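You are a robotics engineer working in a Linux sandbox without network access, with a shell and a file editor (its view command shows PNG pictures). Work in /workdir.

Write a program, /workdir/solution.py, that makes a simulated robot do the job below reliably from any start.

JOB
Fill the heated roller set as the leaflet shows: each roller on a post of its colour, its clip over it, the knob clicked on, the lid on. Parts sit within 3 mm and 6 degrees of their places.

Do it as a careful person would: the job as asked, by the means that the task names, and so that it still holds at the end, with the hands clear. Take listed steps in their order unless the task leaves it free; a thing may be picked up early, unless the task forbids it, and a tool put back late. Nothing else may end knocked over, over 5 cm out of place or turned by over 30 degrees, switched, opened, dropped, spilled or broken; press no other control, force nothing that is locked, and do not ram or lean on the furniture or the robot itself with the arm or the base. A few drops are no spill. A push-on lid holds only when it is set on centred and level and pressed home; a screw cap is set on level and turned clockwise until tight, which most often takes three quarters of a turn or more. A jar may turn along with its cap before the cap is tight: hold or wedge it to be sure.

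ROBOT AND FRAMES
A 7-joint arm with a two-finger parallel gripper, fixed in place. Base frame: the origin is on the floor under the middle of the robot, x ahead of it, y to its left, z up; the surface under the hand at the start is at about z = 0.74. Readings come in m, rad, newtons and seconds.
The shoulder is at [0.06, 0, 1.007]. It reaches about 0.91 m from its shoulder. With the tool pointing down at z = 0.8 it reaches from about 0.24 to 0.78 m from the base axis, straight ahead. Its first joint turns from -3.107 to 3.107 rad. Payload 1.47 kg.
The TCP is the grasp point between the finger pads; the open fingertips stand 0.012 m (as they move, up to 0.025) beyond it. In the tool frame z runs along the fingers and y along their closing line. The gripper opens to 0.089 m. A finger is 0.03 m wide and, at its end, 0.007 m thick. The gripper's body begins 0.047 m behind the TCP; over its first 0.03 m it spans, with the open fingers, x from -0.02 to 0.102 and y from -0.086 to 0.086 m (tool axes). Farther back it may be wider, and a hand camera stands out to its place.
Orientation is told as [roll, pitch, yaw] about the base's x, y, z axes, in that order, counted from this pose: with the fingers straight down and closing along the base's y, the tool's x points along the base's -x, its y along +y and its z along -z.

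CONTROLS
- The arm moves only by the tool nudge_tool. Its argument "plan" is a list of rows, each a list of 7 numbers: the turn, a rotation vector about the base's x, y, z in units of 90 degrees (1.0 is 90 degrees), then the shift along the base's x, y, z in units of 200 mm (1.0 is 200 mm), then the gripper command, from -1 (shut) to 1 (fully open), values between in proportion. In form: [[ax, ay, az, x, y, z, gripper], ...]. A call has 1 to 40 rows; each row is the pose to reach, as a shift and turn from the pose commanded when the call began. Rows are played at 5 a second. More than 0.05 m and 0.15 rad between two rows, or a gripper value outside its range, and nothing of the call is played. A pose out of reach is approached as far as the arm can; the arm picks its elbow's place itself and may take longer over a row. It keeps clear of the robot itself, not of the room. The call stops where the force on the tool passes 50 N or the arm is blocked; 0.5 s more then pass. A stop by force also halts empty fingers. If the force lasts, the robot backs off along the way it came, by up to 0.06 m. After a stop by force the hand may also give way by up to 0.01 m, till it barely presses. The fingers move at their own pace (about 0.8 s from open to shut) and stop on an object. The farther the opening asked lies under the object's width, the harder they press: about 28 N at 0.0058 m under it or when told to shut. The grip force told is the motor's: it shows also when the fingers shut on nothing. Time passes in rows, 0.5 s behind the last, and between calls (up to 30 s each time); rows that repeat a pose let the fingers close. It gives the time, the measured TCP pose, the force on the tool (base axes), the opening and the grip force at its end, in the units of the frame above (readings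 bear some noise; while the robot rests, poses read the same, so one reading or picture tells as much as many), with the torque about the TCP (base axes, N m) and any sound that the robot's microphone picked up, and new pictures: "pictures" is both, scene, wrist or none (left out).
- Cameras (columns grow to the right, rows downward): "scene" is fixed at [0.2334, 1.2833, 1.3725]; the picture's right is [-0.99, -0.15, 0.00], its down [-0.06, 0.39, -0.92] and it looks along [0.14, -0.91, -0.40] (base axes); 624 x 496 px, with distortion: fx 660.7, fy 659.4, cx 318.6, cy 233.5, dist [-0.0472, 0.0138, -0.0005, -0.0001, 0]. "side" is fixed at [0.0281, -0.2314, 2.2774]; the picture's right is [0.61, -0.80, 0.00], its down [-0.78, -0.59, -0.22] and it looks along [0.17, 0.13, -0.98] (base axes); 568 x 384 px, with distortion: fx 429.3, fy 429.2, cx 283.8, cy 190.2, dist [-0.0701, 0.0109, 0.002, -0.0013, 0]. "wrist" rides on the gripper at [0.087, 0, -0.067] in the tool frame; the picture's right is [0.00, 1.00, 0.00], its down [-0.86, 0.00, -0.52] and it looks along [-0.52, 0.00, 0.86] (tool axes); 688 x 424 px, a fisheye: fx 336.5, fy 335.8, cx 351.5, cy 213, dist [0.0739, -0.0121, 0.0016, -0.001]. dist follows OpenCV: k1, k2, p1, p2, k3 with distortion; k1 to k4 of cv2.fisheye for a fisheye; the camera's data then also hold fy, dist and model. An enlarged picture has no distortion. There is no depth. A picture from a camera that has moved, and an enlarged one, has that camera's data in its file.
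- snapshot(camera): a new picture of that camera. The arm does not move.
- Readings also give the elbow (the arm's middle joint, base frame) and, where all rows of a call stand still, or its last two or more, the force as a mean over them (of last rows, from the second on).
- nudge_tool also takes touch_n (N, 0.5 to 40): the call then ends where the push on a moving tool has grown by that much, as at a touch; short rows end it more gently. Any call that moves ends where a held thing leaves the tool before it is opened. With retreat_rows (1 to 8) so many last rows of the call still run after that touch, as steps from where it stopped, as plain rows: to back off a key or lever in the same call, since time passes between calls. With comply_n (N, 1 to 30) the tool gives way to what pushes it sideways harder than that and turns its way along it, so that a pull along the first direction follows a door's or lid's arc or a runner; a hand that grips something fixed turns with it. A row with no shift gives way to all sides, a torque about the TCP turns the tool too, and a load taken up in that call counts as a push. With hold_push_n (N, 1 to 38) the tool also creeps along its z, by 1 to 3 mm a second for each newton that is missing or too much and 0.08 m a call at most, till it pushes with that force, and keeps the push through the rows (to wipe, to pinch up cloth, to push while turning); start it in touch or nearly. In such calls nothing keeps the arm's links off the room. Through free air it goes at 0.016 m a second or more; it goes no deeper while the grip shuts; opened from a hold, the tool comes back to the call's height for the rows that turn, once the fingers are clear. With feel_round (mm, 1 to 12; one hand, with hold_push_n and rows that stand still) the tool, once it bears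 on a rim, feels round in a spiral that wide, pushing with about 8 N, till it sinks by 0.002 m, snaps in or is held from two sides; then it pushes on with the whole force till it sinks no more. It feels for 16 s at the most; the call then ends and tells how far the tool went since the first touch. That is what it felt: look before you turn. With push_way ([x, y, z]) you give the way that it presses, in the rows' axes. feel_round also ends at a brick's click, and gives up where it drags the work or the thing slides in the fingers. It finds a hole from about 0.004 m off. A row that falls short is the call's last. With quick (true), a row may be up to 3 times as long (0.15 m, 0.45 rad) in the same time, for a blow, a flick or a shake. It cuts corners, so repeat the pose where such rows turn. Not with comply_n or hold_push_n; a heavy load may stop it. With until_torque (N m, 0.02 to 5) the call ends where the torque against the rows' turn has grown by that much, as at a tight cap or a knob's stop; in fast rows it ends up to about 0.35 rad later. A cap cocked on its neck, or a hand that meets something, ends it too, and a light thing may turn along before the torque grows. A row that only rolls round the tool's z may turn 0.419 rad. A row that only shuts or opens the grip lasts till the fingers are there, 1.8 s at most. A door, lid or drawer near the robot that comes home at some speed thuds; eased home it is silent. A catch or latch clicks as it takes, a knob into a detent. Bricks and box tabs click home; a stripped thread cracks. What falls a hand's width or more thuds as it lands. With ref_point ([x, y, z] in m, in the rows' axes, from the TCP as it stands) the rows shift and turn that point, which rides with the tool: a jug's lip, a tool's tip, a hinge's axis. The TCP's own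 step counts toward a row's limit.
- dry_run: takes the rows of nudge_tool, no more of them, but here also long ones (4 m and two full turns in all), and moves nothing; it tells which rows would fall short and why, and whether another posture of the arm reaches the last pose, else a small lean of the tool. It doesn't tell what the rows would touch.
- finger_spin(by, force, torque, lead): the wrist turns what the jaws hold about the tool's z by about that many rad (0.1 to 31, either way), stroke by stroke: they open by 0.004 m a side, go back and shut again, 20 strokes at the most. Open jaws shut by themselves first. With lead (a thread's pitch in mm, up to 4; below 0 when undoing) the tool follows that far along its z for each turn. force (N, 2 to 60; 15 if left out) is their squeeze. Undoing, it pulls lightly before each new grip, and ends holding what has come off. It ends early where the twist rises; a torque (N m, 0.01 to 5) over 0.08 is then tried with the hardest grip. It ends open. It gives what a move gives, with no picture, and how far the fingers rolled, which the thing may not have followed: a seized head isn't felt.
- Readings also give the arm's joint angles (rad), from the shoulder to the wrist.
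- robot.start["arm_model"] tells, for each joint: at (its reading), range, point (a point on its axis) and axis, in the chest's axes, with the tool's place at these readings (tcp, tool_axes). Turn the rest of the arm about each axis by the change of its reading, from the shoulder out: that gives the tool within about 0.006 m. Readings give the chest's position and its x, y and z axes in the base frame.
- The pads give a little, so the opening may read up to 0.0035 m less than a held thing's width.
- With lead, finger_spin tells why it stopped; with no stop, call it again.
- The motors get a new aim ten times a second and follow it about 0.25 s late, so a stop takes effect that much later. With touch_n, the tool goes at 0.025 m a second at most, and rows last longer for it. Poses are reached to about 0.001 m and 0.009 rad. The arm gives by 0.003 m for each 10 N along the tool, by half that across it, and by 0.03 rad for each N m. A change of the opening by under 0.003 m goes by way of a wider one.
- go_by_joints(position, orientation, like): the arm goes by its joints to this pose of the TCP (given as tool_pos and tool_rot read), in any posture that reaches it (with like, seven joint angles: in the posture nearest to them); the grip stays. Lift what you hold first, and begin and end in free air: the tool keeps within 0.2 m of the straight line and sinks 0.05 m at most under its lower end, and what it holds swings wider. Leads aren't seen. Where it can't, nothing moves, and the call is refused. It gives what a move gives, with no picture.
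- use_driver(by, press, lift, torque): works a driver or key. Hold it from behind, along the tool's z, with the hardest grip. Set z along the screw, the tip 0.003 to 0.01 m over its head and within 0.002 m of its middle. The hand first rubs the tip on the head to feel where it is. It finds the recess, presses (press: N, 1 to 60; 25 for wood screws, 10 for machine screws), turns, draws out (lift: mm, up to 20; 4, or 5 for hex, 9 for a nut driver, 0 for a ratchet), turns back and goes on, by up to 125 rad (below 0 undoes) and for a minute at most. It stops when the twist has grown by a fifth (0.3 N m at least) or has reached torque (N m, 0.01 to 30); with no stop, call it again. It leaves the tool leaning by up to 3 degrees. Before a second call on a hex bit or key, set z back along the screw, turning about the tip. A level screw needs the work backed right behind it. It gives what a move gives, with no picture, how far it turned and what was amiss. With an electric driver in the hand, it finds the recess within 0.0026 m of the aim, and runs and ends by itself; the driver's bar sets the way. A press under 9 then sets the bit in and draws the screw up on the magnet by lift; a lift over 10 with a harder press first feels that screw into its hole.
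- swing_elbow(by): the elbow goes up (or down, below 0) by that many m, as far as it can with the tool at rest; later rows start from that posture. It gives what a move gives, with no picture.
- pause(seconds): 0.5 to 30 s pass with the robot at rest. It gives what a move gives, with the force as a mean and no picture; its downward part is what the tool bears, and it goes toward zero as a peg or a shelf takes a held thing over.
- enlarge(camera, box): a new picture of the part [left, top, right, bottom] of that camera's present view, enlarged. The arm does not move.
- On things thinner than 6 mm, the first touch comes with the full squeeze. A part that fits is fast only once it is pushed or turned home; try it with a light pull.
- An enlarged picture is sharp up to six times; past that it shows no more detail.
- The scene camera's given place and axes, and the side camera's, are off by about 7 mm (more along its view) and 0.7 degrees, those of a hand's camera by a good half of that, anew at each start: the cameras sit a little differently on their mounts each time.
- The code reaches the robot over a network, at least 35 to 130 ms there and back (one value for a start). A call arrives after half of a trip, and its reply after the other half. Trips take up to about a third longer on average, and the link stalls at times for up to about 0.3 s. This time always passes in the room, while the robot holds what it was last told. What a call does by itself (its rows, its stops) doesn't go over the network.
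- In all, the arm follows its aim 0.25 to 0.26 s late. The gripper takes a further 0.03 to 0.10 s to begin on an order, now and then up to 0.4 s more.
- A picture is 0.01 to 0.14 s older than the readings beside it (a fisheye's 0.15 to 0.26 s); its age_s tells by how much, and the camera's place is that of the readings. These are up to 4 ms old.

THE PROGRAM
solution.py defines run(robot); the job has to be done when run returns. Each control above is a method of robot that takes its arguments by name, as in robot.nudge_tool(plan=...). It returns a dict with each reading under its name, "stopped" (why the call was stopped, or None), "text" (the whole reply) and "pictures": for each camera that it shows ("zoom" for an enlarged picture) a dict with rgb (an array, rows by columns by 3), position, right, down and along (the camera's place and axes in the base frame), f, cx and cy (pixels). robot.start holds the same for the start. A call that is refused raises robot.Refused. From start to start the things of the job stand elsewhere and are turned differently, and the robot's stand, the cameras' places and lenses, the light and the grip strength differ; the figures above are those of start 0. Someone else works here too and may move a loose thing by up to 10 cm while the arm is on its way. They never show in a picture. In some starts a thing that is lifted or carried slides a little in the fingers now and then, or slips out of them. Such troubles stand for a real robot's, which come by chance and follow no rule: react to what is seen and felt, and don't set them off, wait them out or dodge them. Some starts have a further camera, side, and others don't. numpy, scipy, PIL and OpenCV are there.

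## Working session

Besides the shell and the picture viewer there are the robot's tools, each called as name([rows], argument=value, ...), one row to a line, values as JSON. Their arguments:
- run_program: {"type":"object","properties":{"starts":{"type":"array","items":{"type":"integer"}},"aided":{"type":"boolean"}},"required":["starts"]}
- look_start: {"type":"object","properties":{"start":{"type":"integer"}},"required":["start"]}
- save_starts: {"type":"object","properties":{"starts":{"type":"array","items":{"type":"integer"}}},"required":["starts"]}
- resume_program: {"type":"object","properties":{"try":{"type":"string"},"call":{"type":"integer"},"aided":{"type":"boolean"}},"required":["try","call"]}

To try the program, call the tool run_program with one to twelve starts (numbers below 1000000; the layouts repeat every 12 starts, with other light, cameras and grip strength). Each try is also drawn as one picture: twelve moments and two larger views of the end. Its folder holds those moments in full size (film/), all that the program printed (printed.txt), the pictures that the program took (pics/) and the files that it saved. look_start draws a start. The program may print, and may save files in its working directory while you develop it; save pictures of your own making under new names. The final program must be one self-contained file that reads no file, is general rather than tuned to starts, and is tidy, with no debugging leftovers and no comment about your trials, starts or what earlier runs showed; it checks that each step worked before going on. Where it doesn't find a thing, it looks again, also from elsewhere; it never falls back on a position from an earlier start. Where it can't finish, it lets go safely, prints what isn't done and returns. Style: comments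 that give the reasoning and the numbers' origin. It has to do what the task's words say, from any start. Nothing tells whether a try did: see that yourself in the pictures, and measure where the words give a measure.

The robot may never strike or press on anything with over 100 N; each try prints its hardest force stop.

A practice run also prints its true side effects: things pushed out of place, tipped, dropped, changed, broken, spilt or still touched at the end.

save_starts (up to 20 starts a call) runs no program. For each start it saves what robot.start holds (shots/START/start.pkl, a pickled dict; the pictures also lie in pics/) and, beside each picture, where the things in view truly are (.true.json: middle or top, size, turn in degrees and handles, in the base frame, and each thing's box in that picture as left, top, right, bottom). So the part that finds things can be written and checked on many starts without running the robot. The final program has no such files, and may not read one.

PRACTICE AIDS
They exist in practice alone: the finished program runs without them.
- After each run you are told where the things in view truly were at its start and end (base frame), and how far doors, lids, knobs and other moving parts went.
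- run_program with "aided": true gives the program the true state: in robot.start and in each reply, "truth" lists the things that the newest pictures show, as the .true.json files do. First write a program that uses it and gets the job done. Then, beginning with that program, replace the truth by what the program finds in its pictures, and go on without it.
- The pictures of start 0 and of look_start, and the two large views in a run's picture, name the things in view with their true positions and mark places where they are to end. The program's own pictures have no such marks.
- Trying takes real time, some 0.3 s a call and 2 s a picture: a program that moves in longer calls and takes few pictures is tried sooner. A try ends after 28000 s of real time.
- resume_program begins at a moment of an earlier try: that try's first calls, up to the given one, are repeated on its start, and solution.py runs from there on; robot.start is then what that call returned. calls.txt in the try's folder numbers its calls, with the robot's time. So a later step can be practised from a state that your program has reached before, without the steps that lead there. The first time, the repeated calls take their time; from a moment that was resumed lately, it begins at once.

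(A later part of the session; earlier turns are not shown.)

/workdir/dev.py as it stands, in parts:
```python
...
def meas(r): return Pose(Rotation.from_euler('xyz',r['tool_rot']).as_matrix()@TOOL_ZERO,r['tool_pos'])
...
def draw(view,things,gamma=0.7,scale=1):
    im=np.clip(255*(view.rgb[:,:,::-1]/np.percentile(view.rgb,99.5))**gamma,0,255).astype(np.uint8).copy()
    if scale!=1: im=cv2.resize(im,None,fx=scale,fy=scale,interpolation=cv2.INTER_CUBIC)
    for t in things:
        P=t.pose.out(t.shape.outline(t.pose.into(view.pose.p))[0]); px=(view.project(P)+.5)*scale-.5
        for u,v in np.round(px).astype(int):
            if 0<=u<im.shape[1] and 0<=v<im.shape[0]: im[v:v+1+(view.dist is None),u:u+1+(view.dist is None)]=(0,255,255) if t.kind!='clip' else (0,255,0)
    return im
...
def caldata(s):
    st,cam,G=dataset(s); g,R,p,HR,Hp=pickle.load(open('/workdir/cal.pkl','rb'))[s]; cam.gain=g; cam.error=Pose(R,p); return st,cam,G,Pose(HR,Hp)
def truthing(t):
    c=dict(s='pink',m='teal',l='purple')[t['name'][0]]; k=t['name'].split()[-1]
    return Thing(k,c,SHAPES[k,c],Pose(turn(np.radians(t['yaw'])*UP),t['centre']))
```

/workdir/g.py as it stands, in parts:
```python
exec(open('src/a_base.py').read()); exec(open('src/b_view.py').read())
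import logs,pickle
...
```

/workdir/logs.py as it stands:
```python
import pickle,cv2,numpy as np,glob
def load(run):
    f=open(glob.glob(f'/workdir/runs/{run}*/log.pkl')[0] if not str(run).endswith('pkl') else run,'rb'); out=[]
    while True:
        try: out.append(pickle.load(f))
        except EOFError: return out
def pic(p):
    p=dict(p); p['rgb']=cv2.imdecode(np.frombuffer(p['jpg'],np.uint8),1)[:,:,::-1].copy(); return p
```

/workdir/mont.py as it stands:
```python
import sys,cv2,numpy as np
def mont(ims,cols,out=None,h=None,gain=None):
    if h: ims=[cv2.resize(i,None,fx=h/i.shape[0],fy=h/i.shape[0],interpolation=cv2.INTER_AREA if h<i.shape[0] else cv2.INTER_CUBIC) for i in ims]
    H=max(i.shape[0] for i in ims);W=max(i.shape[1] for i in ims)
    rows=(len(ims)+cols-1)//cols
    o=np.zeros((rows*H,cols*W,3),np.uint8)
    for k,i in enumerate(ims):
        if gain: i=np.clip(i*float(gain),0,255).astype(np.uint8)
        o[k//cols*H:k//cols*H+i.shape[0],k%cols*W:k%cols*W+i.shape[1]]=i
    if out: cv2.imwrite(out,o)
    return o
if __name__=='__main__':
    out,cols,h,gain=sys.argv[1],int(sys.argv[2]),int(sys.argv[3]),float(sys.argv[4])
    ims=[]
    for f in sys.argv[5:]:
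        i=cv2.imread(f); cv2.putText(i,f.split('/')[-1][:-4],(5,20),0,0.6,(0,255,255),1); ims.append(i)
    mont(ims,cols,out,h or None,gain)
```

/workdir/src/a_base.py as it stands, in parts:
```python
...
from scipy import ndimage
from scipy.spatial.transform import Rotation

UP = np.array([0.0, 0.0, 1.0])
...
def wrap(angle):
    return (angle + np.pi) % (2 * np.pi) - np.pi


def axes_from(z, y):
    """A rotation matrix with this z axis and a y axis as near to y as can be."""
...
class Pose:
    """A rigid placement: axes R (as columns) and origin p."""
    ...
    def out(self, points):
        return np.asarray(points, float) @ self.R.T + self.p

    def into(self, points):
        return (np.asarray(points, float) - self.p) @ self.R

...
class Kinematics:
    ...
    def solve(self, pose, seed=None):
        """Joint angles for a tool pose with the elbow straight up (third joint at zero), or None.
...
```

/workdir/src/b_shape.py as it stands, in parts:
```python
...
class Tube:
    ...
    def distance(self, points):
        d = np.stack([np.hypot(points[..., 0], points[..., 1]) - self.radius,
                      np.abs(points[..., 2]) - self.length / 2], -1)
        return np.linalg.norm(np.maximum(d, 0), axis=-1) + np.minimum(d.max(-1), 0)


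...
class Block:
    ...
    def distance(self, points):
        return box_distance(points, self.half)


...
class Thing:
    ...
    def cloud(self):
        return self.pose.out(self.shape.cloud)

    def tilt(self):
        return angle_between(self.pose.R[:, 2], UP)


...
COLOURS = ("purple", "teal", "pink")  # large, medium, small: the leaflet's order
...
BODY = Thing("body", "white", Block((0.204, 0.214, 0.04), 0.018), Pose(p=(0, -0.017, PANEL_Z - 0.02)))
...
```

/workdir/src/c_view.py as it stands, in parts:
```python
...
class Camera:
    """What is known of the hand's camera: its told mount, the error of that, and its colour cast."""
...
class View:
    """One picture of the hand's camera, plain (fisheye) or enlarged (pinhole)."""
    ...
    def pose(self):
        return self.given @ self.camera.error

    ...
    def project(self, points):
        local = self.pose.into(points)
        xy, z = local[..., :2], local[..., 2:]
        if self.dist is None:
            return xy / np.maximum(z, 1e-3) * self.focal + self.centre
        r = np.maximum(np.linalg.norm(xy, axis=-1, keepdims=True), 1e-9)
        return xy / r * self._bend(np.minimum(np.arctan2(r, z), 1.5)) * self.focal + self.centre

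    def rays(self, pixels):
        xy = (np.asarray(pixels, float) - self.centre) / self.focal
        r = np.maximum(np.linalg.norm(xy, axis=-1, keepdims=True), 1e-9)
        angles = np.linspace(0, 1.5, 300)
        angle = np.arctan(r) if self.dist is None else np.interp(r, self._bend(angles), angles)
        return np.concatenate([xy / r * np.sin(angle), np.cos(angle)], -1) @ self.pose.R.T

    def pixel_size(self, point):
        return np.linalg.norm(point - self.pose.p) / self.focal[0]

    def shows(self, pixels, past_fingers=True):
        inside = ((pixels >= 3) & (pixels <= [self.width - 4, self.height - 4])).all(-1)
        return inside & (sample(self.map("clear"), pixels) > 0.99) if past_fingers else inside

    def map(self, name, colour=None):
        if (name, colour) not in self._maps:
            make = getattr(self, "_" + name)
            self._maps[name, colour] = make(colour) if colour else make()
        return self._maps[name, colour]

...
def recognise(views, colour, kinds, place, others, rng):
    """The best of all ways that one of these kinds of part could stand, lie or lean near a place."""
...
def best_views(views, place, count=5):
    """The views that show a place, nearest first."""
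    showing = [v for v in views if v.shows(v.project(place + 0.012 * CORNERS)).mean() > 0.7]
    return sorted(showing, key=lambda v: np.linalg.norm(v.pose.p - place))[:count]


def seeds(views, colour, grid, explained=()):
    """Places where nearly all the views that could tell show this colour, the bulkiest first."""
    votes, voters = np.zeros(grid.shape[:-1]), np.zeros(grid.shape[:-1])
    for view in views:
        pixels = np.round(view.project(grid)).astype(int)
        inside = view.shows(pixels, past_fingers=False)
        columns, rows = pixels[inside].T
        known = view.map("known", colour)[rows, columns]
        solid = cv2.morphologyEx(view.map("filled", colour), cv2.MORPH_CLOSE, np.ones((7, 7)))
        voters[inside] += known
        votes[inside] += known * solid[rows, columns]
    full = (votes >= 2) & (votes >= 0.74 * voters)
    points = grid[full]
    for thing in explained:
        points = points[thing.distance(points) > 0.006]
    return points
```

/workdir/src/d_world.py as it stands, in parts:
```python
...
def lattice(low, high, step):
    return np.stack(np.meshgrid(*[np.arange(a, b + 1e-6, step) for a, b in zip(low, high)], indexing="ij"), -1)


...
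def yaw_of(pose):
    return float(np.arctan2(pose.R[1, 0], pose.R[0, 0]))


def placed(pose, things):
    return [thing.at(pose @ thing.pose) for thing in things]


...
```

View /workdir/v/a.png

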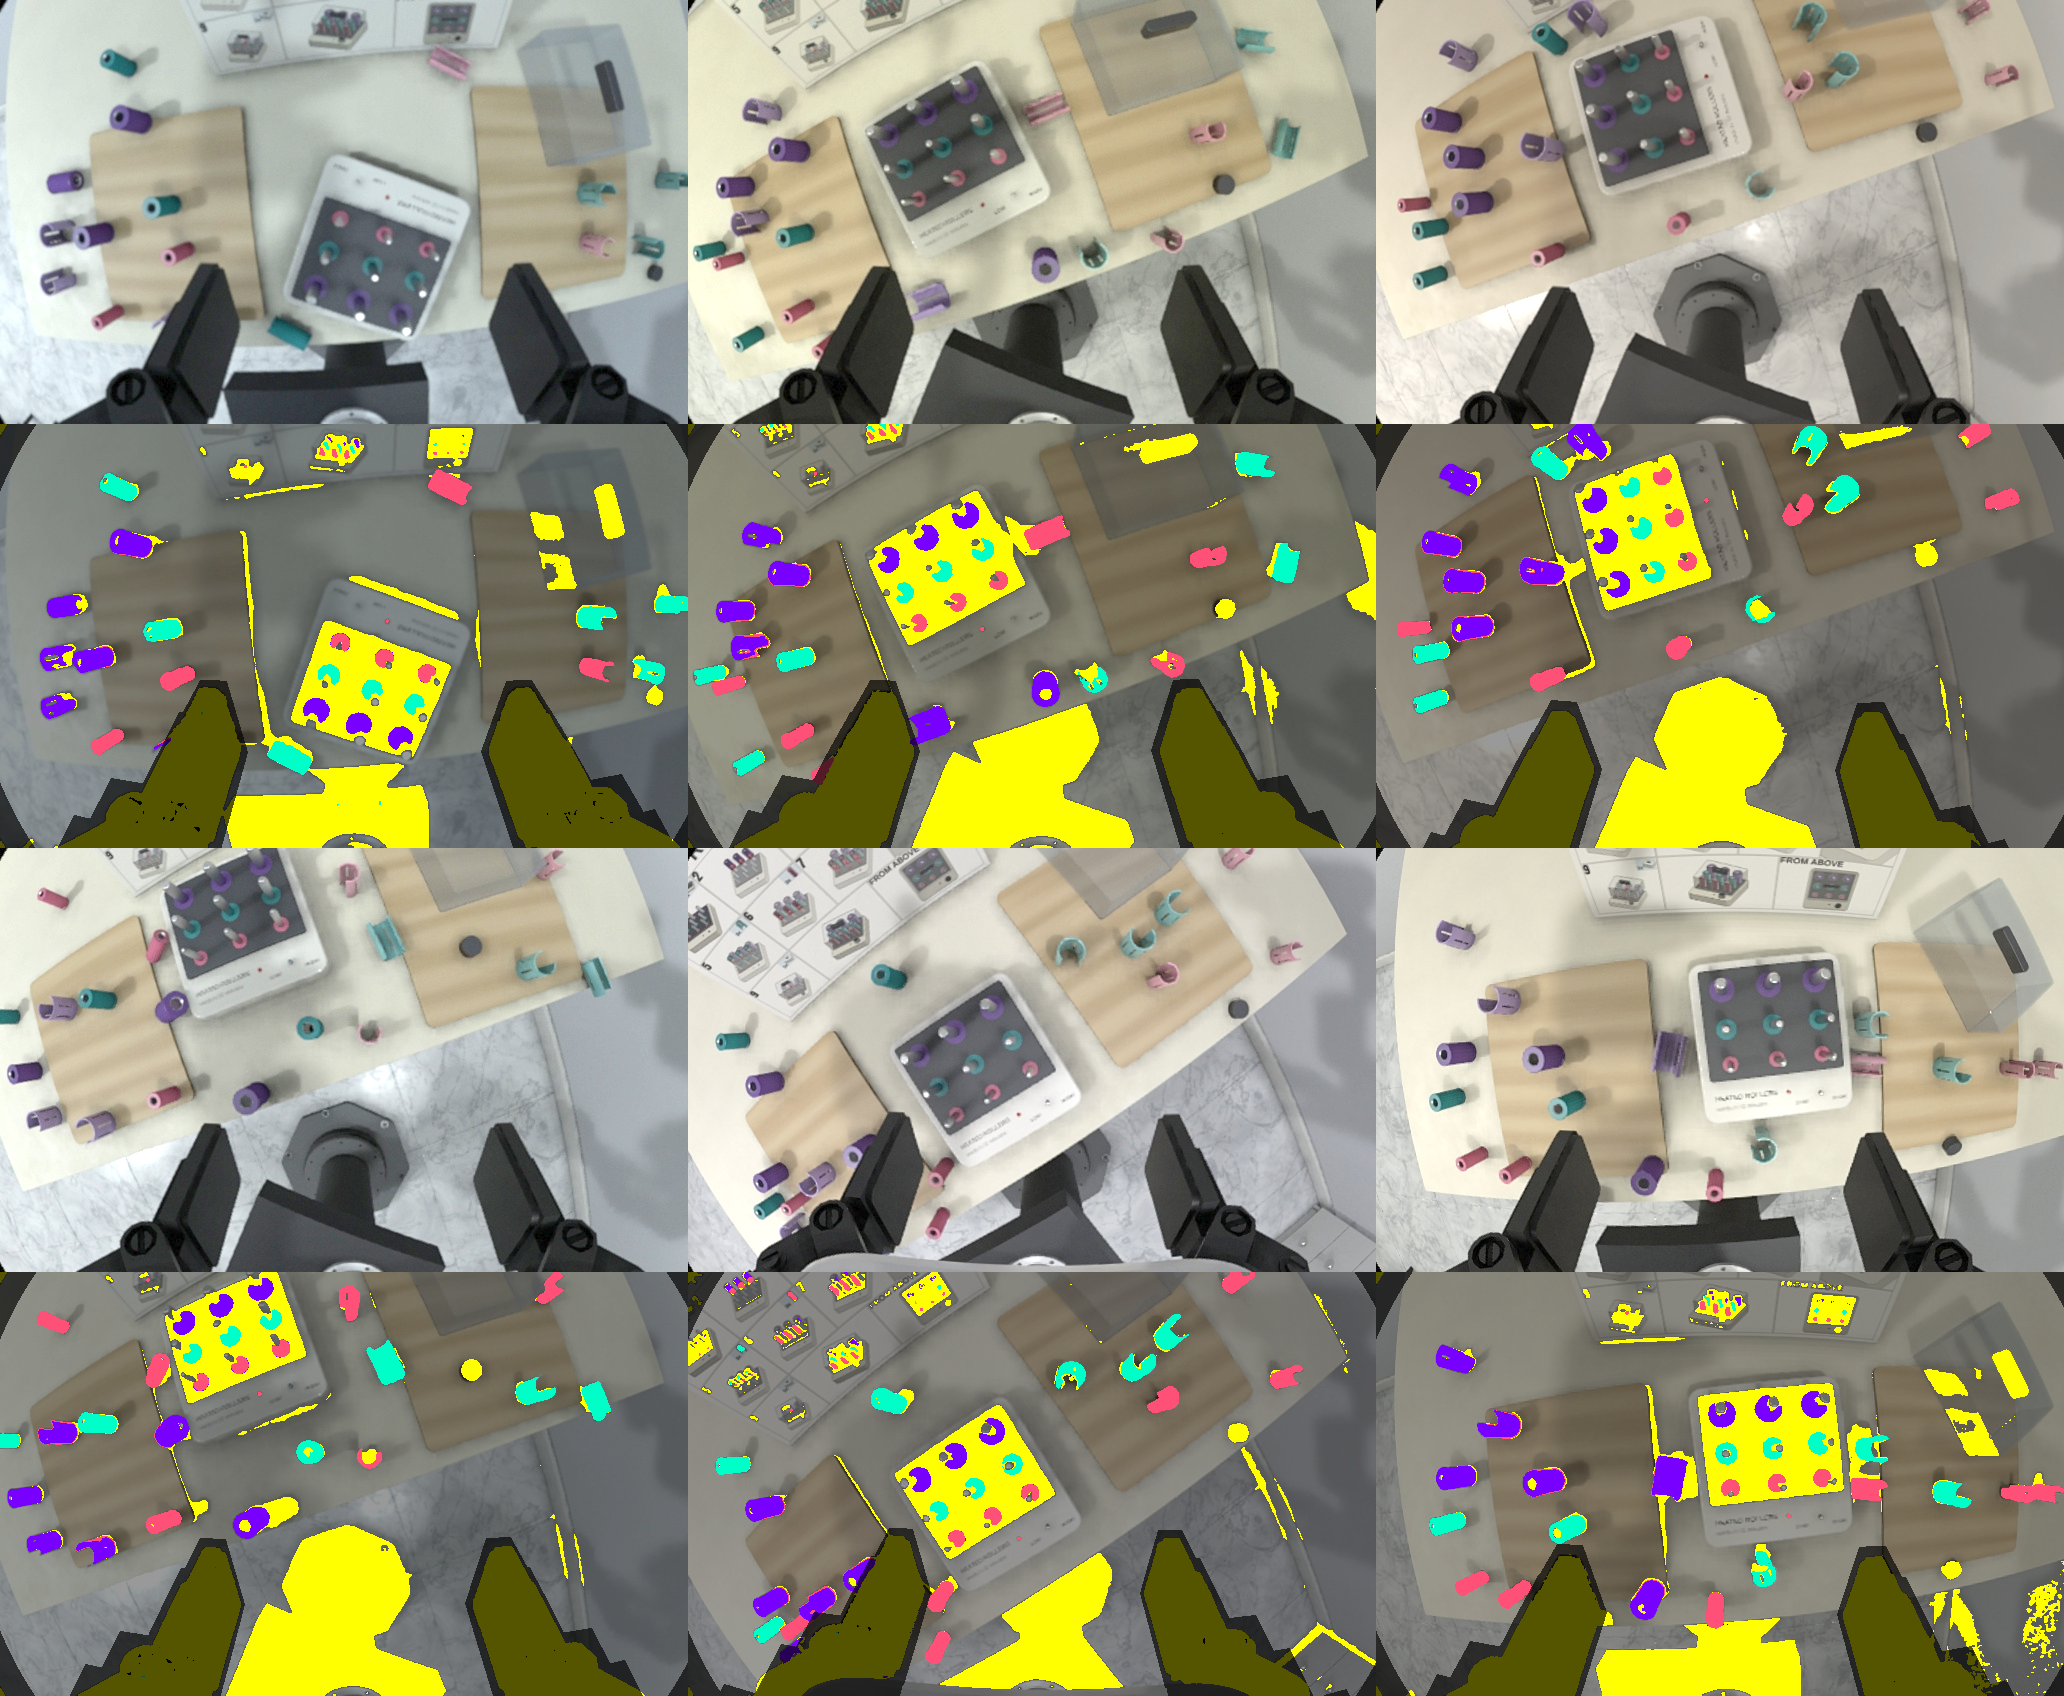

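```bash
cd /workdir && python - <<'E'
s=open('src/c_view.py').read()
i=s.index('def seeds(')
s=s[:i]+'''def occupied(views, colours, grid):
    """For each colour, the grid points where nearly all the views that could tell show it."""
    votes, voters = np.zeros((2, len(colours), len(grid)), np.uint8)
    for view in views:
        pixels = np.round(view.project(grid)).astype(int)
        inside = np.flatnonzero(view.shows(pixels, past_fingers=False))
        columns, rows = pixels[inside].T
        for i, colour in enumerate(colours):
            known = view.map("known", colour)[rows, columns]
            solid = cv2.morphologyEx(view.map("filled", colour), cv2.MORPH_CLOSE, np.ones((7, 7)))
            voters[i, inside] += known
            votes[i, inside] += known * cv2.dilate(solid, np.ones((3, 3)))[rows, columns]
    return {c: grid[(votes[i] >= 2) & (votes[i] >= 0.74 * voters[i])] for i, c in enumerate(colours)}


def explain(views, colour, kinds, points, known, rng):
    """Accounts for a cloud of occupied points by parts, the bulkiest lump first."""
    found = []
    for thing in known:
        points = points[thing.distance(points) > 0.008]
    for _ in range(16):
        if not len(points):
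            break
        bulk = cKDTree(points).query_ball_point(points, 0.02, return_length=True)
        if bulk.max() < 8:
            break
        apart = np.linalg.norm(points - points[bulk.argmax()], axis=1)
        place = points[apart < 0.035].mean(0)
        thing = recognise(best_views(views, place), colour, kinds, place, known + found, rng)
        keep = apart > 0.02
        if thing.match > 0.3 and all(other.distance(thing.cloud()).min() > -0.008 for other in known + found):
            found.append(thing)
            keep = (apart > 0.01) & (thing.distance(points) > 0.008)
        points = points[keep]
    return found
'''
open('src/c_view.py','w').write(s)
s=open('src/a_base.py').read()
s=s.replace("from scipy.spatial.transform","from scipy.spatial import cKDTree\nfrom scipy.spatial.transform")
open('src/a_base.py','w').write(s)
E
cat > t6.py <<'E'
from dev import *
import os
for s in map(int,sys.argv[1:]):
    st,cam,G,H=caldata(s); sv=G[0][1]; rng=np.random.default_rng(0); t0=time.time()
    grid=lattice([-0.4,-1,0.748],[1.05,1,0.805],0.006).reshape(-1,3); r=np.linalg.norm(grid[:,:2],axis=1); grid=grid[(r>0.15)&(r<1.05)]
    grid=grid[BODY.distance(H.into(grid)*[1,1,0]+BODY.pose.p*UP)>0]
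    occ=occupied(sv,COLOURS,grid); t1=time.time(); things=[]
    for c in COLOURS:
        things+=explain(sv,c,('roller','clip'),occ[c],things+placed(H,[BODY]),rng)
    print('start',s,len(things),{c:[sum(t.colour==c and t.kind==k for t in things) for k in('roller','clip')] for c in COLOURS},round(t1-t0,1),round(time.time()-t1,1),np.sort([t.match for t in things])[:6])
    for t in st['truth'][1:]:
        T=truthing(t); m=min(things,key=lambda x:np.linalg.norm(x.pose.p-T.pose.p))
        c=m.pose.out([0,m.shape.radius*0.165,0]) if m.kind=='clip' else m.pose.p
        e=(c-T.pose.p)*1e3; dy=np.degrees(wrap(yaw_of(m.pose)-yaw_of(T.pose))) if m.kind=='clip' and not t['tilt'] else 0
        tl=min(t['tilt'],180-t['tilt'])
        if np.abs(e).max()>1.6 or abs(dy)>5 or m.kind!=T.kind or abs(np.degrees(m.tilt())-tl)>4: print('   ',T,'->',m,e,round(dy),t['tilt'],round(np.degrees(m.tilt())),round(m.match,2))
    pickle.dump([(t.kind,t.colour,t.pose.R,t.pose.p,t.match) for t in things],open(f'v/things{s}.pkl','wb'))
E
export OMP_NUM_THREADS=1 OPENBLAS_NUM_THREADS=1; (python t6.py 0 1 2 3 4 5 > v/o1 2>&1 &  python t6.py 6 7 8 9 10 11 > v/o2 2>&1; wait); cat v/o1 v/o2
```

```text
start 0 18 {'purple': [3, 3], 'teal': [3, 3], 'pink': [3, 3]} 1.4 3.0 [0.48 0.53 0.53 0.6  0.62 0.63]
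    pink roller -> pink roller [-1.63  0.59  0.85] 0 0 0 0.93
    pink clip -> pink clip [ 0.26 -0.13  5.74] 5 0 0 0.53
    pink clip -> pink clip [-1.19  0.86  3.41] 0 0 0 0.63
    pink roller -> pink roller [-1.05  0.87  1.78] 0 0 0 0.96
    pink clip -> pink clip [-1.27  0.43  2.13] 0 90 90 0.9
    teal clip -> teal clip [-0.57  0.28  1.96] 0 0 0 0.7
    teal clip -> teal clip [-1.73  0.25  1.52] -1 0 0 0.62
start 1 18 {'purple': [3, 3], 'teal': [3, 3], 'pink': [3, 3]} 1.2 3.3 [0.45 0.53 0.65 0.65 0.67 0.71]
    pink clip -> pink clip [0.28 1.03 2.62] -1 0 0 0.65
    pink roller -> pink roller [0.13 0.63 1.68] 0 0 0 0.89
    pink clip -> pink clip [0.71 0.33 2.81] 0 90 87 0.87
    pink roller -> pink roller [0.06 1.43 4.24] 0 0 0 0.9
    pink clip -> pink clip [0.02 1.19 3.3 ] -2 0 0 0.65
    teal clip -> teal clip [-0.28  1.86  2.19] 2 0 0 0.45
    teal clip -> teal clip [-0.17  2.11  1.43] 0 90 88 0.8
start 2 18 {'purple': [3, 3], 'teal': [3, 3], 'pink': [3, 3]} 1.1 2.4 [0.48 0.59 0.59 0.62 0.64 0.74]
    pink clip -> pink clip [-0.04  1.03  4.24] 0 0 0 0.59
    teal clip -> teal clip [0.45 0.74 2.55] 0 0 0 0.62
    teal clip -> teal clip [-0.25  0.82  1.87] 0 0 0 0.64
start 3 19 {'purple': [3, 3], 'teal': [3, 3], 'pink': [3, 4]} 1.1 3.5 [0.36 0.43 0.61 0.64 0.66 0.67]
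    pink clip -> pink clip [0.1  0.51 0.32] 0 90 86 0.77
    teal clip -> teal clip [-0.2  -0.15  1.73] -2 0 0 0.64
    teal clip -> teal clip [-1.17  0.42  1.81] -2 0 0 0.7
start 4 18 {'purple': [3, 3], 'teal': [3, 3], 'pink': [3, 3]} 1.1 3.3 [0.63 0.66 0.68 0.7  0.73 0.75]
    pink clip -> pink clip [ 0.87 -0.24  1.75] -1 0 0 0.75
    teal clip -> teal clip [ 1.06 -0.12  2.1 ] 0 0 0 0.63
start 5 18 {'purple': [3, 3], 'teal': [3, 3], 'pink': [3, 3]} 1.2 3.2 [0.35 0.55 0.62 0.67 0.73 0.73]
    pink clip -> pink clip [ 0.75 -0.48  2.15] 0 90 89 0.73
    pink clip -> pink clip [ 0.48 -0.48  2.  ] 2 0 0 0.73
    teal clip -> teal clip [1.83 0.71 0.45] 0 0 0 0.67
    purple roller -> purple roller [-0.33 -2.8   2.2 ] 0 90 79 0.84
start 6 18 {'purple': [3, 3], 'teal': [3, 3], 'pink': [3, 3]} 1.3 3.2 [0.47 0.5  0.57 0.62 0.7  0.76]
    pink clip -> pink clip [-0.23  0.77  1.72] 2 0 0 0.47
    pink roller -> pink roller [0.41 0.85 1.87] 0 0 0 0.92
    pink clip -> pink clip [0.49 0.58 1.9 ] 0 0 0 0.7
    pink roller -> pink roller [-0.11  0.44  1.72] 0 0 0 0.95
    teal clip -> teal clip [0.03 1.37 1.82] 0 0 0 0.78
    purple roller -> purple roller [ 0.5   1.69 -0.38] 0 0 0 0.77
    purple clip -> purple clip [0.57 1.15 2.33] 1 0 0 0.5
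start 7 18 {'purple': [3, 3], 'teal': [3, 3], 'pink': [3, 3]} 1.1 3.1 [0.53 0.6  0.64 0.67 0.67 0.72]
    pink clip -> pink clip [-0.15  0.31  1.76] 0 0 0 0.78
    pink clip -> pink clip [-0.18 -0.48  1.67] 0 0 0 0.77
    teal clip -> teal clip [ 0.25 -0.89  1.98] 1 0 0 0.6
start 8 18 {'purple': [3, 3], 'teal': [3, 3], 'pink': [3, 3]} 1.1 3.1 [0.44 0.57 0.61 0.66 0.68 0.69]
    pink roller -> pink roller [ 0.03 -0.34  1.67] 0 0 0 0.96
    pink clip -> pink clip [ 0.68 -0.68  2.09] -1 0 0 0.72
    pink clip -> pink clip [-0.05 -0.22  2.49] 0 0 0 0.61
    teal clip -> teal clip [ 0.83 -0.55  3.17] -1 0 0 0.44
    teal clip -> teal clip [ 0.54 -0.34  2.79] -2 0 0 0.69
    teal clip -> teal clip [0.31 0.23 2.08] -1 0 0 0.68
start 9 18 {'purple': [3, 3], 'teal': [3, 3], 'pink': [3, 3]} 1.1 2.7 [0.49 0.55 0.67 0.72 0.77 0.78]
    pink roller -> pink roller [0.1  0.06 1.77] 0 0 0 0.95
    pink clip -> pink clip [-0.52  0.33  2.87] -1 0 0 0.67
    pink clip -> pink clip [ 0.14 -0.12  2.74] 0 0 0 0.79
    teal clip -> teal clip [-0.24 -0.3   1.96] -1 0 0 0.78
    teal clip -> teal clip [0.44 0.01 2.75] 0 0 0 0.72
    purple clip -> purple clip [ 1.28 -0.37  1.96] 0 90 89 0.79
start 10 18 {'purple': [3, 3], 'teal': [3, 3], 'pink': [3, 3]} 1.1 2.6 [0.64 0.66 0.66 0.71 0.73 0.76]
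    pink clip -> pink clip [-0.27  0.57  1.94] 0 90 90 0.76
    teal clip -> teal clip [0.8  1.16 2.24] 0 0 0 0.66
    teal roller -> teal roller [-0.35  0.21 -1.85] 0 0 0 0.91
    teal clip -> teal clip [0.27 0.67 1.66] -1 0 0 0.71
start 11 18 {'purple': [3, 3], 'teal': [3, 3], 'pink': [3, 3]} 1.1 2.6 [0.45 0.6  0.61 0.64 0.65 0.7 ]
    pink clip -> pink clip [-0.98  0.87  2.09] 0 90 90 0.84
    pink clip -> pink clip [-0.14 -0.19  3.83] -4 0 0 0.61
    pink clip -> pink clip [-0.79  0.92  3.2 ] -2 0 0 0.6
    purple clip -> purple clip [-0.79 -0.06  1.7 ] 0 0 0 0.65
```

```bash
cd /workdir && cat > t7.py <<'E'
from dev import *
L=logs.load('006_start0'); st=L[0][3]
_,cam0,_,H=caldata(0); cam=Camera(st['pictures']['wrist'],meas(st)); cam.error=cam0.error; cam.gain=cam0.gain
V={n:View(logs.pic(p),cam,0.089) for n,name,kw,r,dt in L[1:] if name!='note' for c,p in r.get('pictures',{}).items()}
if __name__=='__main__':
    print([(n,name) for n,name,kw,r,dt in L[28:]])
    mont([draw(V[n],[]) for n in (32,35,38,41,44,43)],3,'v/a.png')
E
python t7.py
```

```text
[(28, 'snapshot'), (29, 'enlarge'), (30, 'go_by_joints'), (31, 'snapshot'), (32, 'enlarge'), (33, 'go_by_joints'), (34, 'snapshot'), (35, 'enlarge'), (36, 'go_by_joints'), (37, 'snapshot'), (38, 'enlarge'), (39, 'go_by_joints'), (40, 'snapshot'), (41, 'enlarge'), (42, 'go_by_joints'), (43, 'snapshot'), (44, 'enlarge')]
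```

View /workdir/v/a.png

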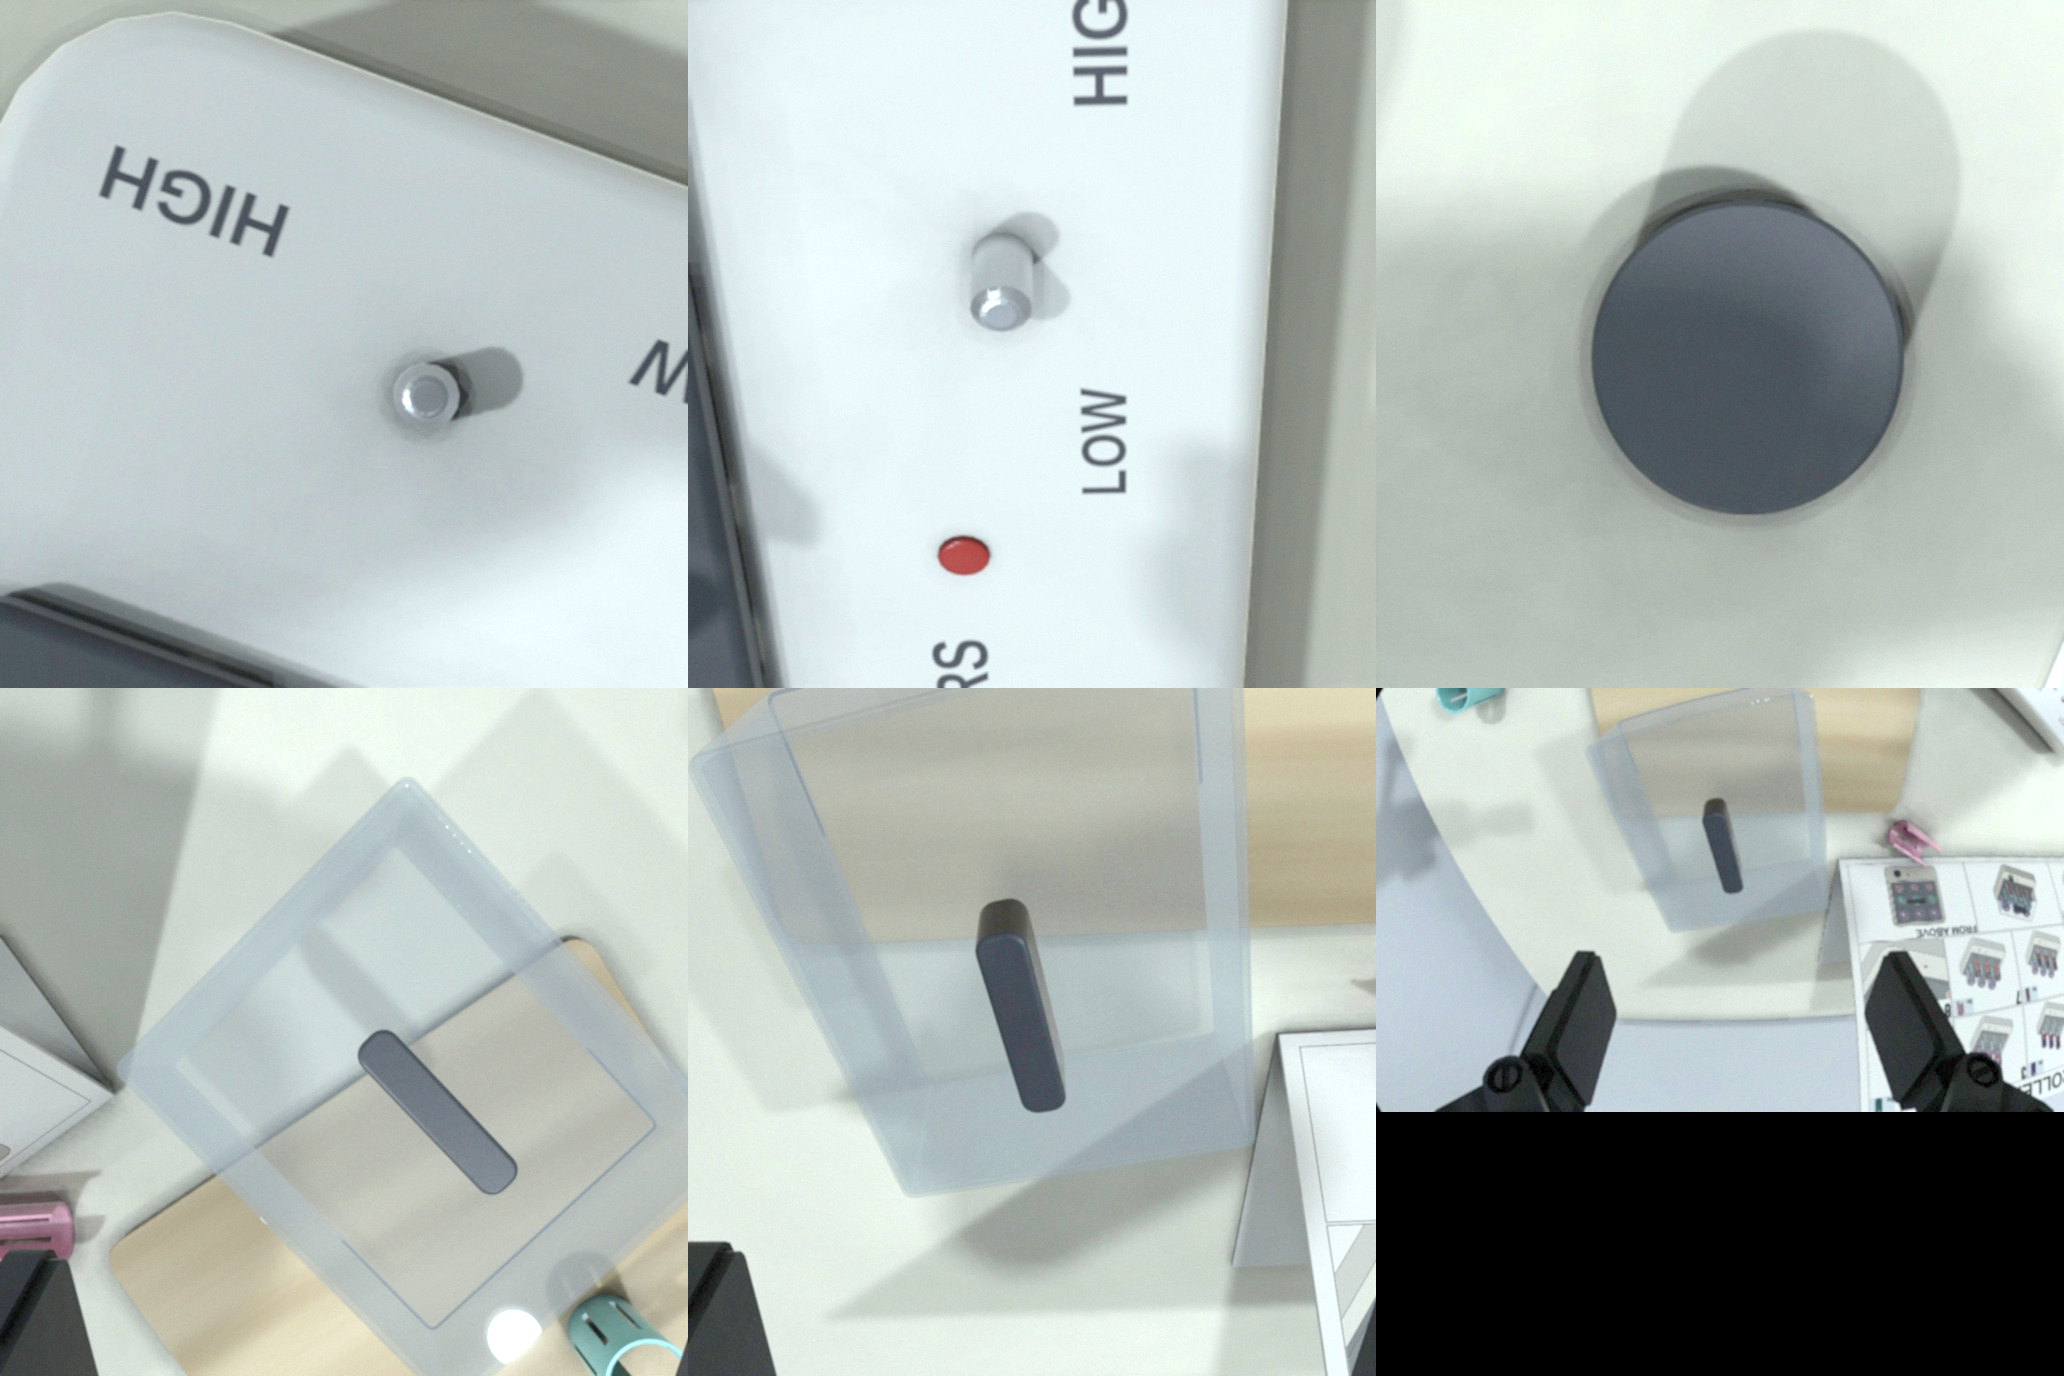

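```bash
cd /workdir && cat > t8.py <<'E'
from t7 import *
def tri(*obs):
    A=np.zeros((3,3));b=np.zeros(3);rs=[]
    for v,p in obs:
        v=V[v] if isinstance(v,int) else v
        d=v.rays(np.array(p,float)); M=np.eye(3)-np.outer(d,d); A+=M;b+=M@v.pose.p; rs.append((M,v.pose.p))
    x=np.linalg.solve(A,b); return x,max(np.linalg.norm(M@(x-o)) for M,o in rs)*1e3
def onz(v,p,z):
    v=V[v]; d=v.rays(np.array(p,float)); return v.pose.p+d*(z-v.pose.p[2])/d[2]
x,e=tri((32,(428,396)),(35,(314,315))); print('shaft top',H.into(x)*1e3,e, 'dia',66*V[32].pixel_size(x)*1e3,36*V[32].pixel_size(x)*1e3)
for z in (-.0055,-.0065,-.0075): print('base',H.into(onz(35,(315,255),H.p[2]+z))*1e3,'lamp',H.into(onz(35,(276,555),H.p[2]+z))*1e3)
a,e=tri((41,(367,350)),(44,(357,423))); b,f=tri((41,(510,498)),(44,(315,246))); print(a*1e3,e,b*1e3,f,np.linalg.norm(a-b)*1e3,'w',45*V[41].pixel_size(b)*1e3)
F=Pose(axes_from(UP,np.cross(UP,a-b)),(a+b)/2)
for o in [((408,90),(217,508)),((117,375),(566,455)),((395,155),(232,397)),((178,372),(525,342)),((432,640),(80,2))]:
    x,e=tri((41,o[0]),(44,o[1])); print(F.into(x)*1e3,x[2],e)
ims=[]
for s in range(12):
    st,cam,G,H=caldata(s); sv=G[0][1]
    grid=lattice([-0.4,-1,0.745],[1.05,1,0.865],0.006).reshape(-1,3); r=np.linalg.norm(grid[:,:2],axis=1); grid=grid[(r>0.2)&(r<1.05)]
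    grid=grid[BODY.distance(H.into(grid)*[1,1,0]+BODY.pose.p*UP)>0]
    P=occupied(sv,('dark',),grid)['dark']
    from scipy.sparse.csgraph import connected_components
    T=cKDTree(P); n,l=connected_components(T.sparse_distance_matrix(T,0.009))
    print(s,[(int((l==i).sum()),(P[l==i].mean(0)*1e3).astype(int).tolist()) for i in range(n) if (l==i).sum()>30])
E
python t8.py
```

```text
shaft top [ 54.68 -97.28   0.72] 0.191472072444556 dia 6.052734220413582 3.301491392952863
base [ 56.96 -97.19  -5.5 ] lamp [ 14.24 -91.17  -5.5 ]
base [ 56.13 -97.14  -6.5 ] lamp [ 13.17 -91.09  -6.5 ]
base [ 55.31 -97.1   -7.5 ] lamp [ 12.1  -91.01  -7.5 ]
[ 627.48 -380.99  849.42] 0.29597867332579236 [ 558.84 -392.27  850.69] 1.1619282970131972 69.56821504817292 w 15.706334821914451
[ 91.09 -73.14 -23.87] 0.8261878078487142 0.6197425451046765
[ 91.79  75.26 -27.05] 0.8230106713169525 1.3615688575812197
[ 90.   -73.55 -99.71] 0.7503500864611915 2.219957875709112
[  89.08   72.39 -104.74] 0.7453201295608756 1.3747219855237205
[-76.16  12.84  43.84] 0.8938951238233838 48.52508930872375
0 [(5273, [-326, 372, 817]), (13440, [148, 140, 809]), (1463, [200, 283, 801]), (399, [216, -213, 769]), (101, [243, 285, 841]), (331, [296, 83, 781]), (107, [275, -196, 854]), (42, [263, 60, 860]), (150, [286, -574, 757]), (64, [291, 216, 763]), (43, [290, 257, 767]), (48, [343, -522, 761]), (81, [374, 487, 761]), (77, [450, -405, 767]), (171, [450, 466, 766]), (1113, [618, -753, 767]), (62, [536, 412, 755]), (324, [592, -387, 835]), (40, [613, 257, 754]), (704, [696, -181, 787]), (436, [694, -33, 786]), (116, [740, -108, 852]), (106, [737, -6, 853]), (116, [736, 93, 854]), (201, [753, -208, 850]), (38, [815, 57, 853]), (45, [827, -202, 823]), (97, [931, -112, 789]), (130, [918, -52, 840]), (53, [938, -78,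 814]), (60, [970, -22, 768])]
1 [(297, [-208, -826, 765]), (12113, [126, 126, 808]), (62, [-71, -681, 836]), (37, [98, 386, 764]), (31, [114, 674, 754]), (435, [220, -216, 772]), (40, [248, 107, 853]), (188, [246, 191, 835]), (437, [296, -93, 774]), (207, [314, -190, 841]), (50, [301, 27, 755]), (139, [330, 52, 778]), (87, [341, -41, 847]), (51, [370, 648, 751]), (151, [390, -41, 830]), (82, [401, 95, 792]), (40, [469, -185, 794]), (77, [471, -165, 761]), (101, [496, 572, 781]), (129, [526, 239, 758]), (195, [532, 612, 851]), (129, [566, -62, 760]), (500, [597, 493, 790]), (94, [593, 632, 798]), (160, [608, 544, 850]), (217, [679, 671, 762]), (97, [684, 476, 854]), (598, [700, 132, 829]), (909, [710, 401, 790]), (96, [714, 678, 801]), (236, [772, 442, 820]), (90, [800, -16, 749]), (37, [801, 663, 858]), (47, [822, 577, 808]), (57, [837, 559, 756]), (1542, [976, -150, 790])]
2 [(4771, [-317, 372, 814]), (42, [-391, 412, 851]), (52, [-183, -484, 830]), (19845, [162, 142, 808]), (34, [235, 44, 750]), (34, [247, -80, 768]), (164, [274, 97, 761]), (77, [283, -431, 758]), (43, [287, -24, 853]), (85, [287, 191, 767]), (4389, [508, -750, 778]), (50, [310, 417, 759]), (65, [318, -103, 770]), (57, [367, 116, 762]), (148, [403, -237, 761]), (34, [411, -171, 805]), (76, [445, 68, 761]), (283, [500, -159, 755]), (80, [514, -167, 848]), (84, [486, -543, 750]), (804, [550, -356, 815]), (155, [546, -242, 831]), (39, [564, -231, 756]), (72, [576, 61, 757]), (137, [688, 285, 758]), (681, [695, -188, 788]), (492, [724, -44, 786]), (140, [739, -219, 854]), (60, [757, -276, 815]), (96, [751, -124, 852]), (57, [771, -25, 855]), (127, [793, 72, 852]), (44, [838, -236, 825]), (42, [856, -256, 751]), (243, [955, -116, 838]), (172, [964, -31, 842]), (178, [988, -69, 771]), (31, [985, 35, 837]),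 (85, [977, 63, 852]), (186, [1011, -65, 782]), (43, [1000, -6, 810])]
3 [(648, [-203, -819, 770]), (12026, [142, 139, 809]), (33, [42, 516, 761]), (52, [55, 599, 767]), (402, [223, -220, 773]), (350, [258, 190, 803]), (281, [308, -99, 778]), (98, [299, 153, 813]), (88, [320, 395, 756]), (59, [319, 302, 755]), (286, [327, 48, 778]), (37, [374, 686, 749]), (40, [413, 608, 756]), (115, [537, 79, 760]), (107, [535, 601, 786]), (216, [578, 639, 849]), (542, [631, 517, 788]), (88, [642, 566, 852]), (60, [643, 655, 799]), (89, [713, 493, 854]), (988, [736, 415, 788]), (152, [743, 706, 757]), (44, [751, -66, 755]), (194, [767, 692, 807]), (327, [805, 452, 819]), (421, [853, 94, 829]), (43, [845, 400, 846]), (81, [856, 588, 812]), (392, [999, -133, 758])]
4 [(53, [-376, 495, 852]), (593, [-175, -841, 770]), (12600, [132, 137, 808]), (89, [127, -455, 809]), (68, [128, 561, 765]), (359, [220, -220, 766]), (74, [313, -102, 789]), (195, [335, 47, 777]), (43, [327, 164, 838]), (32, [415, 425, 751]), (40, [437, 396, 756]), (40, [482, 651, 754]), (43, [483, 138, 754]), (66, [554, 483, 783]), (104, [589, 468, 759]), (253, [608, 554, 783]), (193, [644, 594, 850]), (37, [674, 107, 754]), (134, [668, -56, 754]), (581, [714, 479, 788]), (132, [723, 528, 852]), (53, [765, 651, 859]), (144, [809, 469, 848]), (1224, [831, 393, 788]), (43, [848, 562, 775]), (500, [874, 116, 826]), (485, [900, 424, 829]), (39, [1017, -184, 749])]
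5 [(253, [-213, -834, 762]), (33, [-65, -686, 845]), (12233, [143, 125, 808]), (116, [100, 393, 761]), (92, [142, 320, 766]), (494, [222, -217, 772]), (78, [206, 254, 838]), (36, [235, 212, 754]), (267, [248, 186, 822]), (465, [299, -95, 775]), (388, [323, 46, 775]), (58, [342, -42, 846]), (45, [473, -167, 762]), (130, [502, 1, 760]), (58, [498, 580, 784]), (194, [517, 222, 762]), (184, [537, 616, 850]), (465, [587, 489, 789]), (150, [603, 538, 851]), (68, [589, 625, 804]), (48, [623, 89, 762]), (69, [671, 249, 755]), (83, [671, 463, 854]), (279, [700, 665, 775]), (745, [687, 378, 786]), (38, [694, -172, 758]), (551, [744, 131, 827]), (300, [745, 403, 840]), (52, [756, 709, 856]), (100, [807, 554, 785]), (61, [784, 636, 844]), (33, [790, 360, 837]), (501, [997, -139, 760])]
6 [(38, [-384, 497, 857]), (928, [-194, -806, 773]), (12517, [140, 137, 808]), (38, [91, 638, 760]), (60, [114, 612, 756]), (406, [224, -217, 774]), (427, [258, 189, 803]), (262, [310, -97, 779]), (60, [310, 163, 817]), (297, [329, 50, 777]), (149, [467, 494, 755]), (51, [571, 583, 772]), (35, [589, 509, 855]), (255, [615, 624, 848]), (126, [642, 85, 761]), (633, [678, 507, 789]), (126, [687, 558, 851]), (161, [693, 654, 790]), (102, [767, 491, 854]), (430, [791, 162, 832]), (1177, [795, 419, 787]), (363, [867, 450, 826]), (42, [833, 24, 754]), (112, [919, 428, 783]), (83, [1021, -108, 753])]
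7 [(48, [-387, 462, 859]), (32, [-275, -423, 778]), (190, [-240, -811, 760]), (13345, [148, 110, 807]), (41, [-87, -665, 848]), (117, [-49, 565, 761]), (574, [215, -215, 770]), (42, [199, 389, 770]), (33, [201, 366, 761]), (44, [228, -175, 855]), (337, [310, -189, 842]), (216, [290, 15, 766]), (972, [365, -46, 833]), (254, [329, 47, 775]), (31, [349, 652, 763]), (64, [418, 601, 782]), (167, [453, 638, 852]), (135, [484, 410, 760]), (452, [519, 521, 788]), (136, [528, 571, 850]), (90, [567, 713, 816]), (36, [560, -75, 785]), (343, [599, 795, 826]), (113, [590, 140, 760]), (113, [602, 505, 854]), (699, [631, 423, 788]), (74, [643, 780, 814]), (216, [676, 711, 846]), (210, [685, 446, 848]), (117, [676, 766, 803]), (101, [740, 697, 780]), (493, [764, 195, 834]), (875, [971, -94, 765])]
8 [(95, [-214, -785, 758]), (11603, [129, 131, 808]), (316, [220, -219, 770]), (342, [258, 189, 802]), (180, [305, -94, 777]), (36, [305, 515, 769]), (168, [330, 49, 774]), (70, [422, 506, 756]), (136, [452, 638, 783]), (39, [473, 75, 754]), (215, [488, 678, 848]), (565, [551, 556, 790]), (153, [563, 608, 851]), (36, [575, 10, 754]), (694, [613, 757, 809]), (97, [638, 540, 853]), (46, [633, 621, 800]), (132, [641, 70, 761]), (891, [662, 458, 795]), (405, [697, 195, 836]), (321, [728, 480, 847]), (49, [694, 658, 773]), (141, [722, 528, 795]), (70, [757, 668, 804]), (31, [780, 676, 809]), (221, [779, 464, 801]), (64, [779, 507, 751]), (696, [998, -64, 763])]
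9 [(1349, [-341, 339, 817]), (32, [-320, 959, 768]), (64, [-238, -594, 836]), (41, [-201, -450, 822]), (5172, [112, 252, 806]), (7787, [171, 104, 805]), (31, [137, -470, 843]), (698, [213, -216, 775]), (159, [270, -526, 758]), (100, [266, 108, 855]), (190, [386, 318, 773]), (68, [452, 316, 766]), (438, [579, -841, 771]), (399, [596, -488, 834]), (665, [698, -255, 790]), (444, [700, -106, 788]), (52, [698, 21, 781]), (194, [751, -280, 847]), (84, [741, -181, 855]), (101, [744, -81, 854]), (101, [747, 18, 854]), (42, [832, -173, 812]), (324, [923, -69, 832]), (245, [934, -198, 810])]
10 [(1798, [-325, 365, 818]), (64, [-277, 408, 844]), (57, [-231, -576, 831]), (37, [-153, -495, 853]), (14174, [137, 153, 806]), (527, [216, -216, 771]), (41, [237, 223, 759]), (59, [268, 76, 854]), (155, [288, -388, 760]), (562, [484, -223, 769]), (215, [471, 14, 765]), (775, [588, -796, 767]), (42, [464, 7, 841]), (435, [590, -445, 831]), (639, [687, -193, 791]), (398, [697, -47, 791]), (66, [704, 81, 782]), (152, [735, -221, 853]), (109, [734, -127, 854]), (97, [743, -26, 852]), (136, [753, 76, 851]), (40, [809, -214, 819]), (42, [829, -242, 759]), (40, [834, 50, 816]), (518, [920, -101, 829]), (296, [957, 74, 790]), (467, [963, -54, 778])]
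11 [(456, [-193, -857, 768]), (14400, [148, 131, 810]), (65, [-56, -698, 833]), (32, [48, 400, 758]), (60, [130, -463, 840]), (47, [149, 592, 767]), (315, [225, -221, 772]), (155, [254, 188, 836]), (314, [298, -97, 775]), (35, [261, 44, 763]), (97, [301, -192, 847]), (164, [299, 148, 840]), (115, [308, 220, 767]), (155, [308, 718, 762]), (256, [330, 47, 775]), (32, [331, 287, 759]), (51, [335, 598, 760]), (34, [341, -45, 854]), (43, [391, 0, 784]), (206, [395, -57, 821]), (128, [443, 541, 760]), (37, [441, -90, 764]), (165, [519, 514, 781]), (50, [569, 327, 751]), (215, [557, 550, 850]), (512, [617, 433, 790]), (164, [619, 800, 828]), (67, [616, 559, 809]), (124, [631, 483, 851]), (244, [679, 737, 830]), (134, [707, 417, 851]), (36, [688, 585, 786]), (964, [729, 340, 792]), (152, [716, -98, 760]), (146, [746, 580, 795]), (372, [801, 357, 838]), (39, [782, 665, 790]), (389, [819, 117, 834]), (151, [835, 606, 838]), (37, [836, 481, 830]), (86, [865, 469, 762]), (1538, [974, -218, 784])]
```

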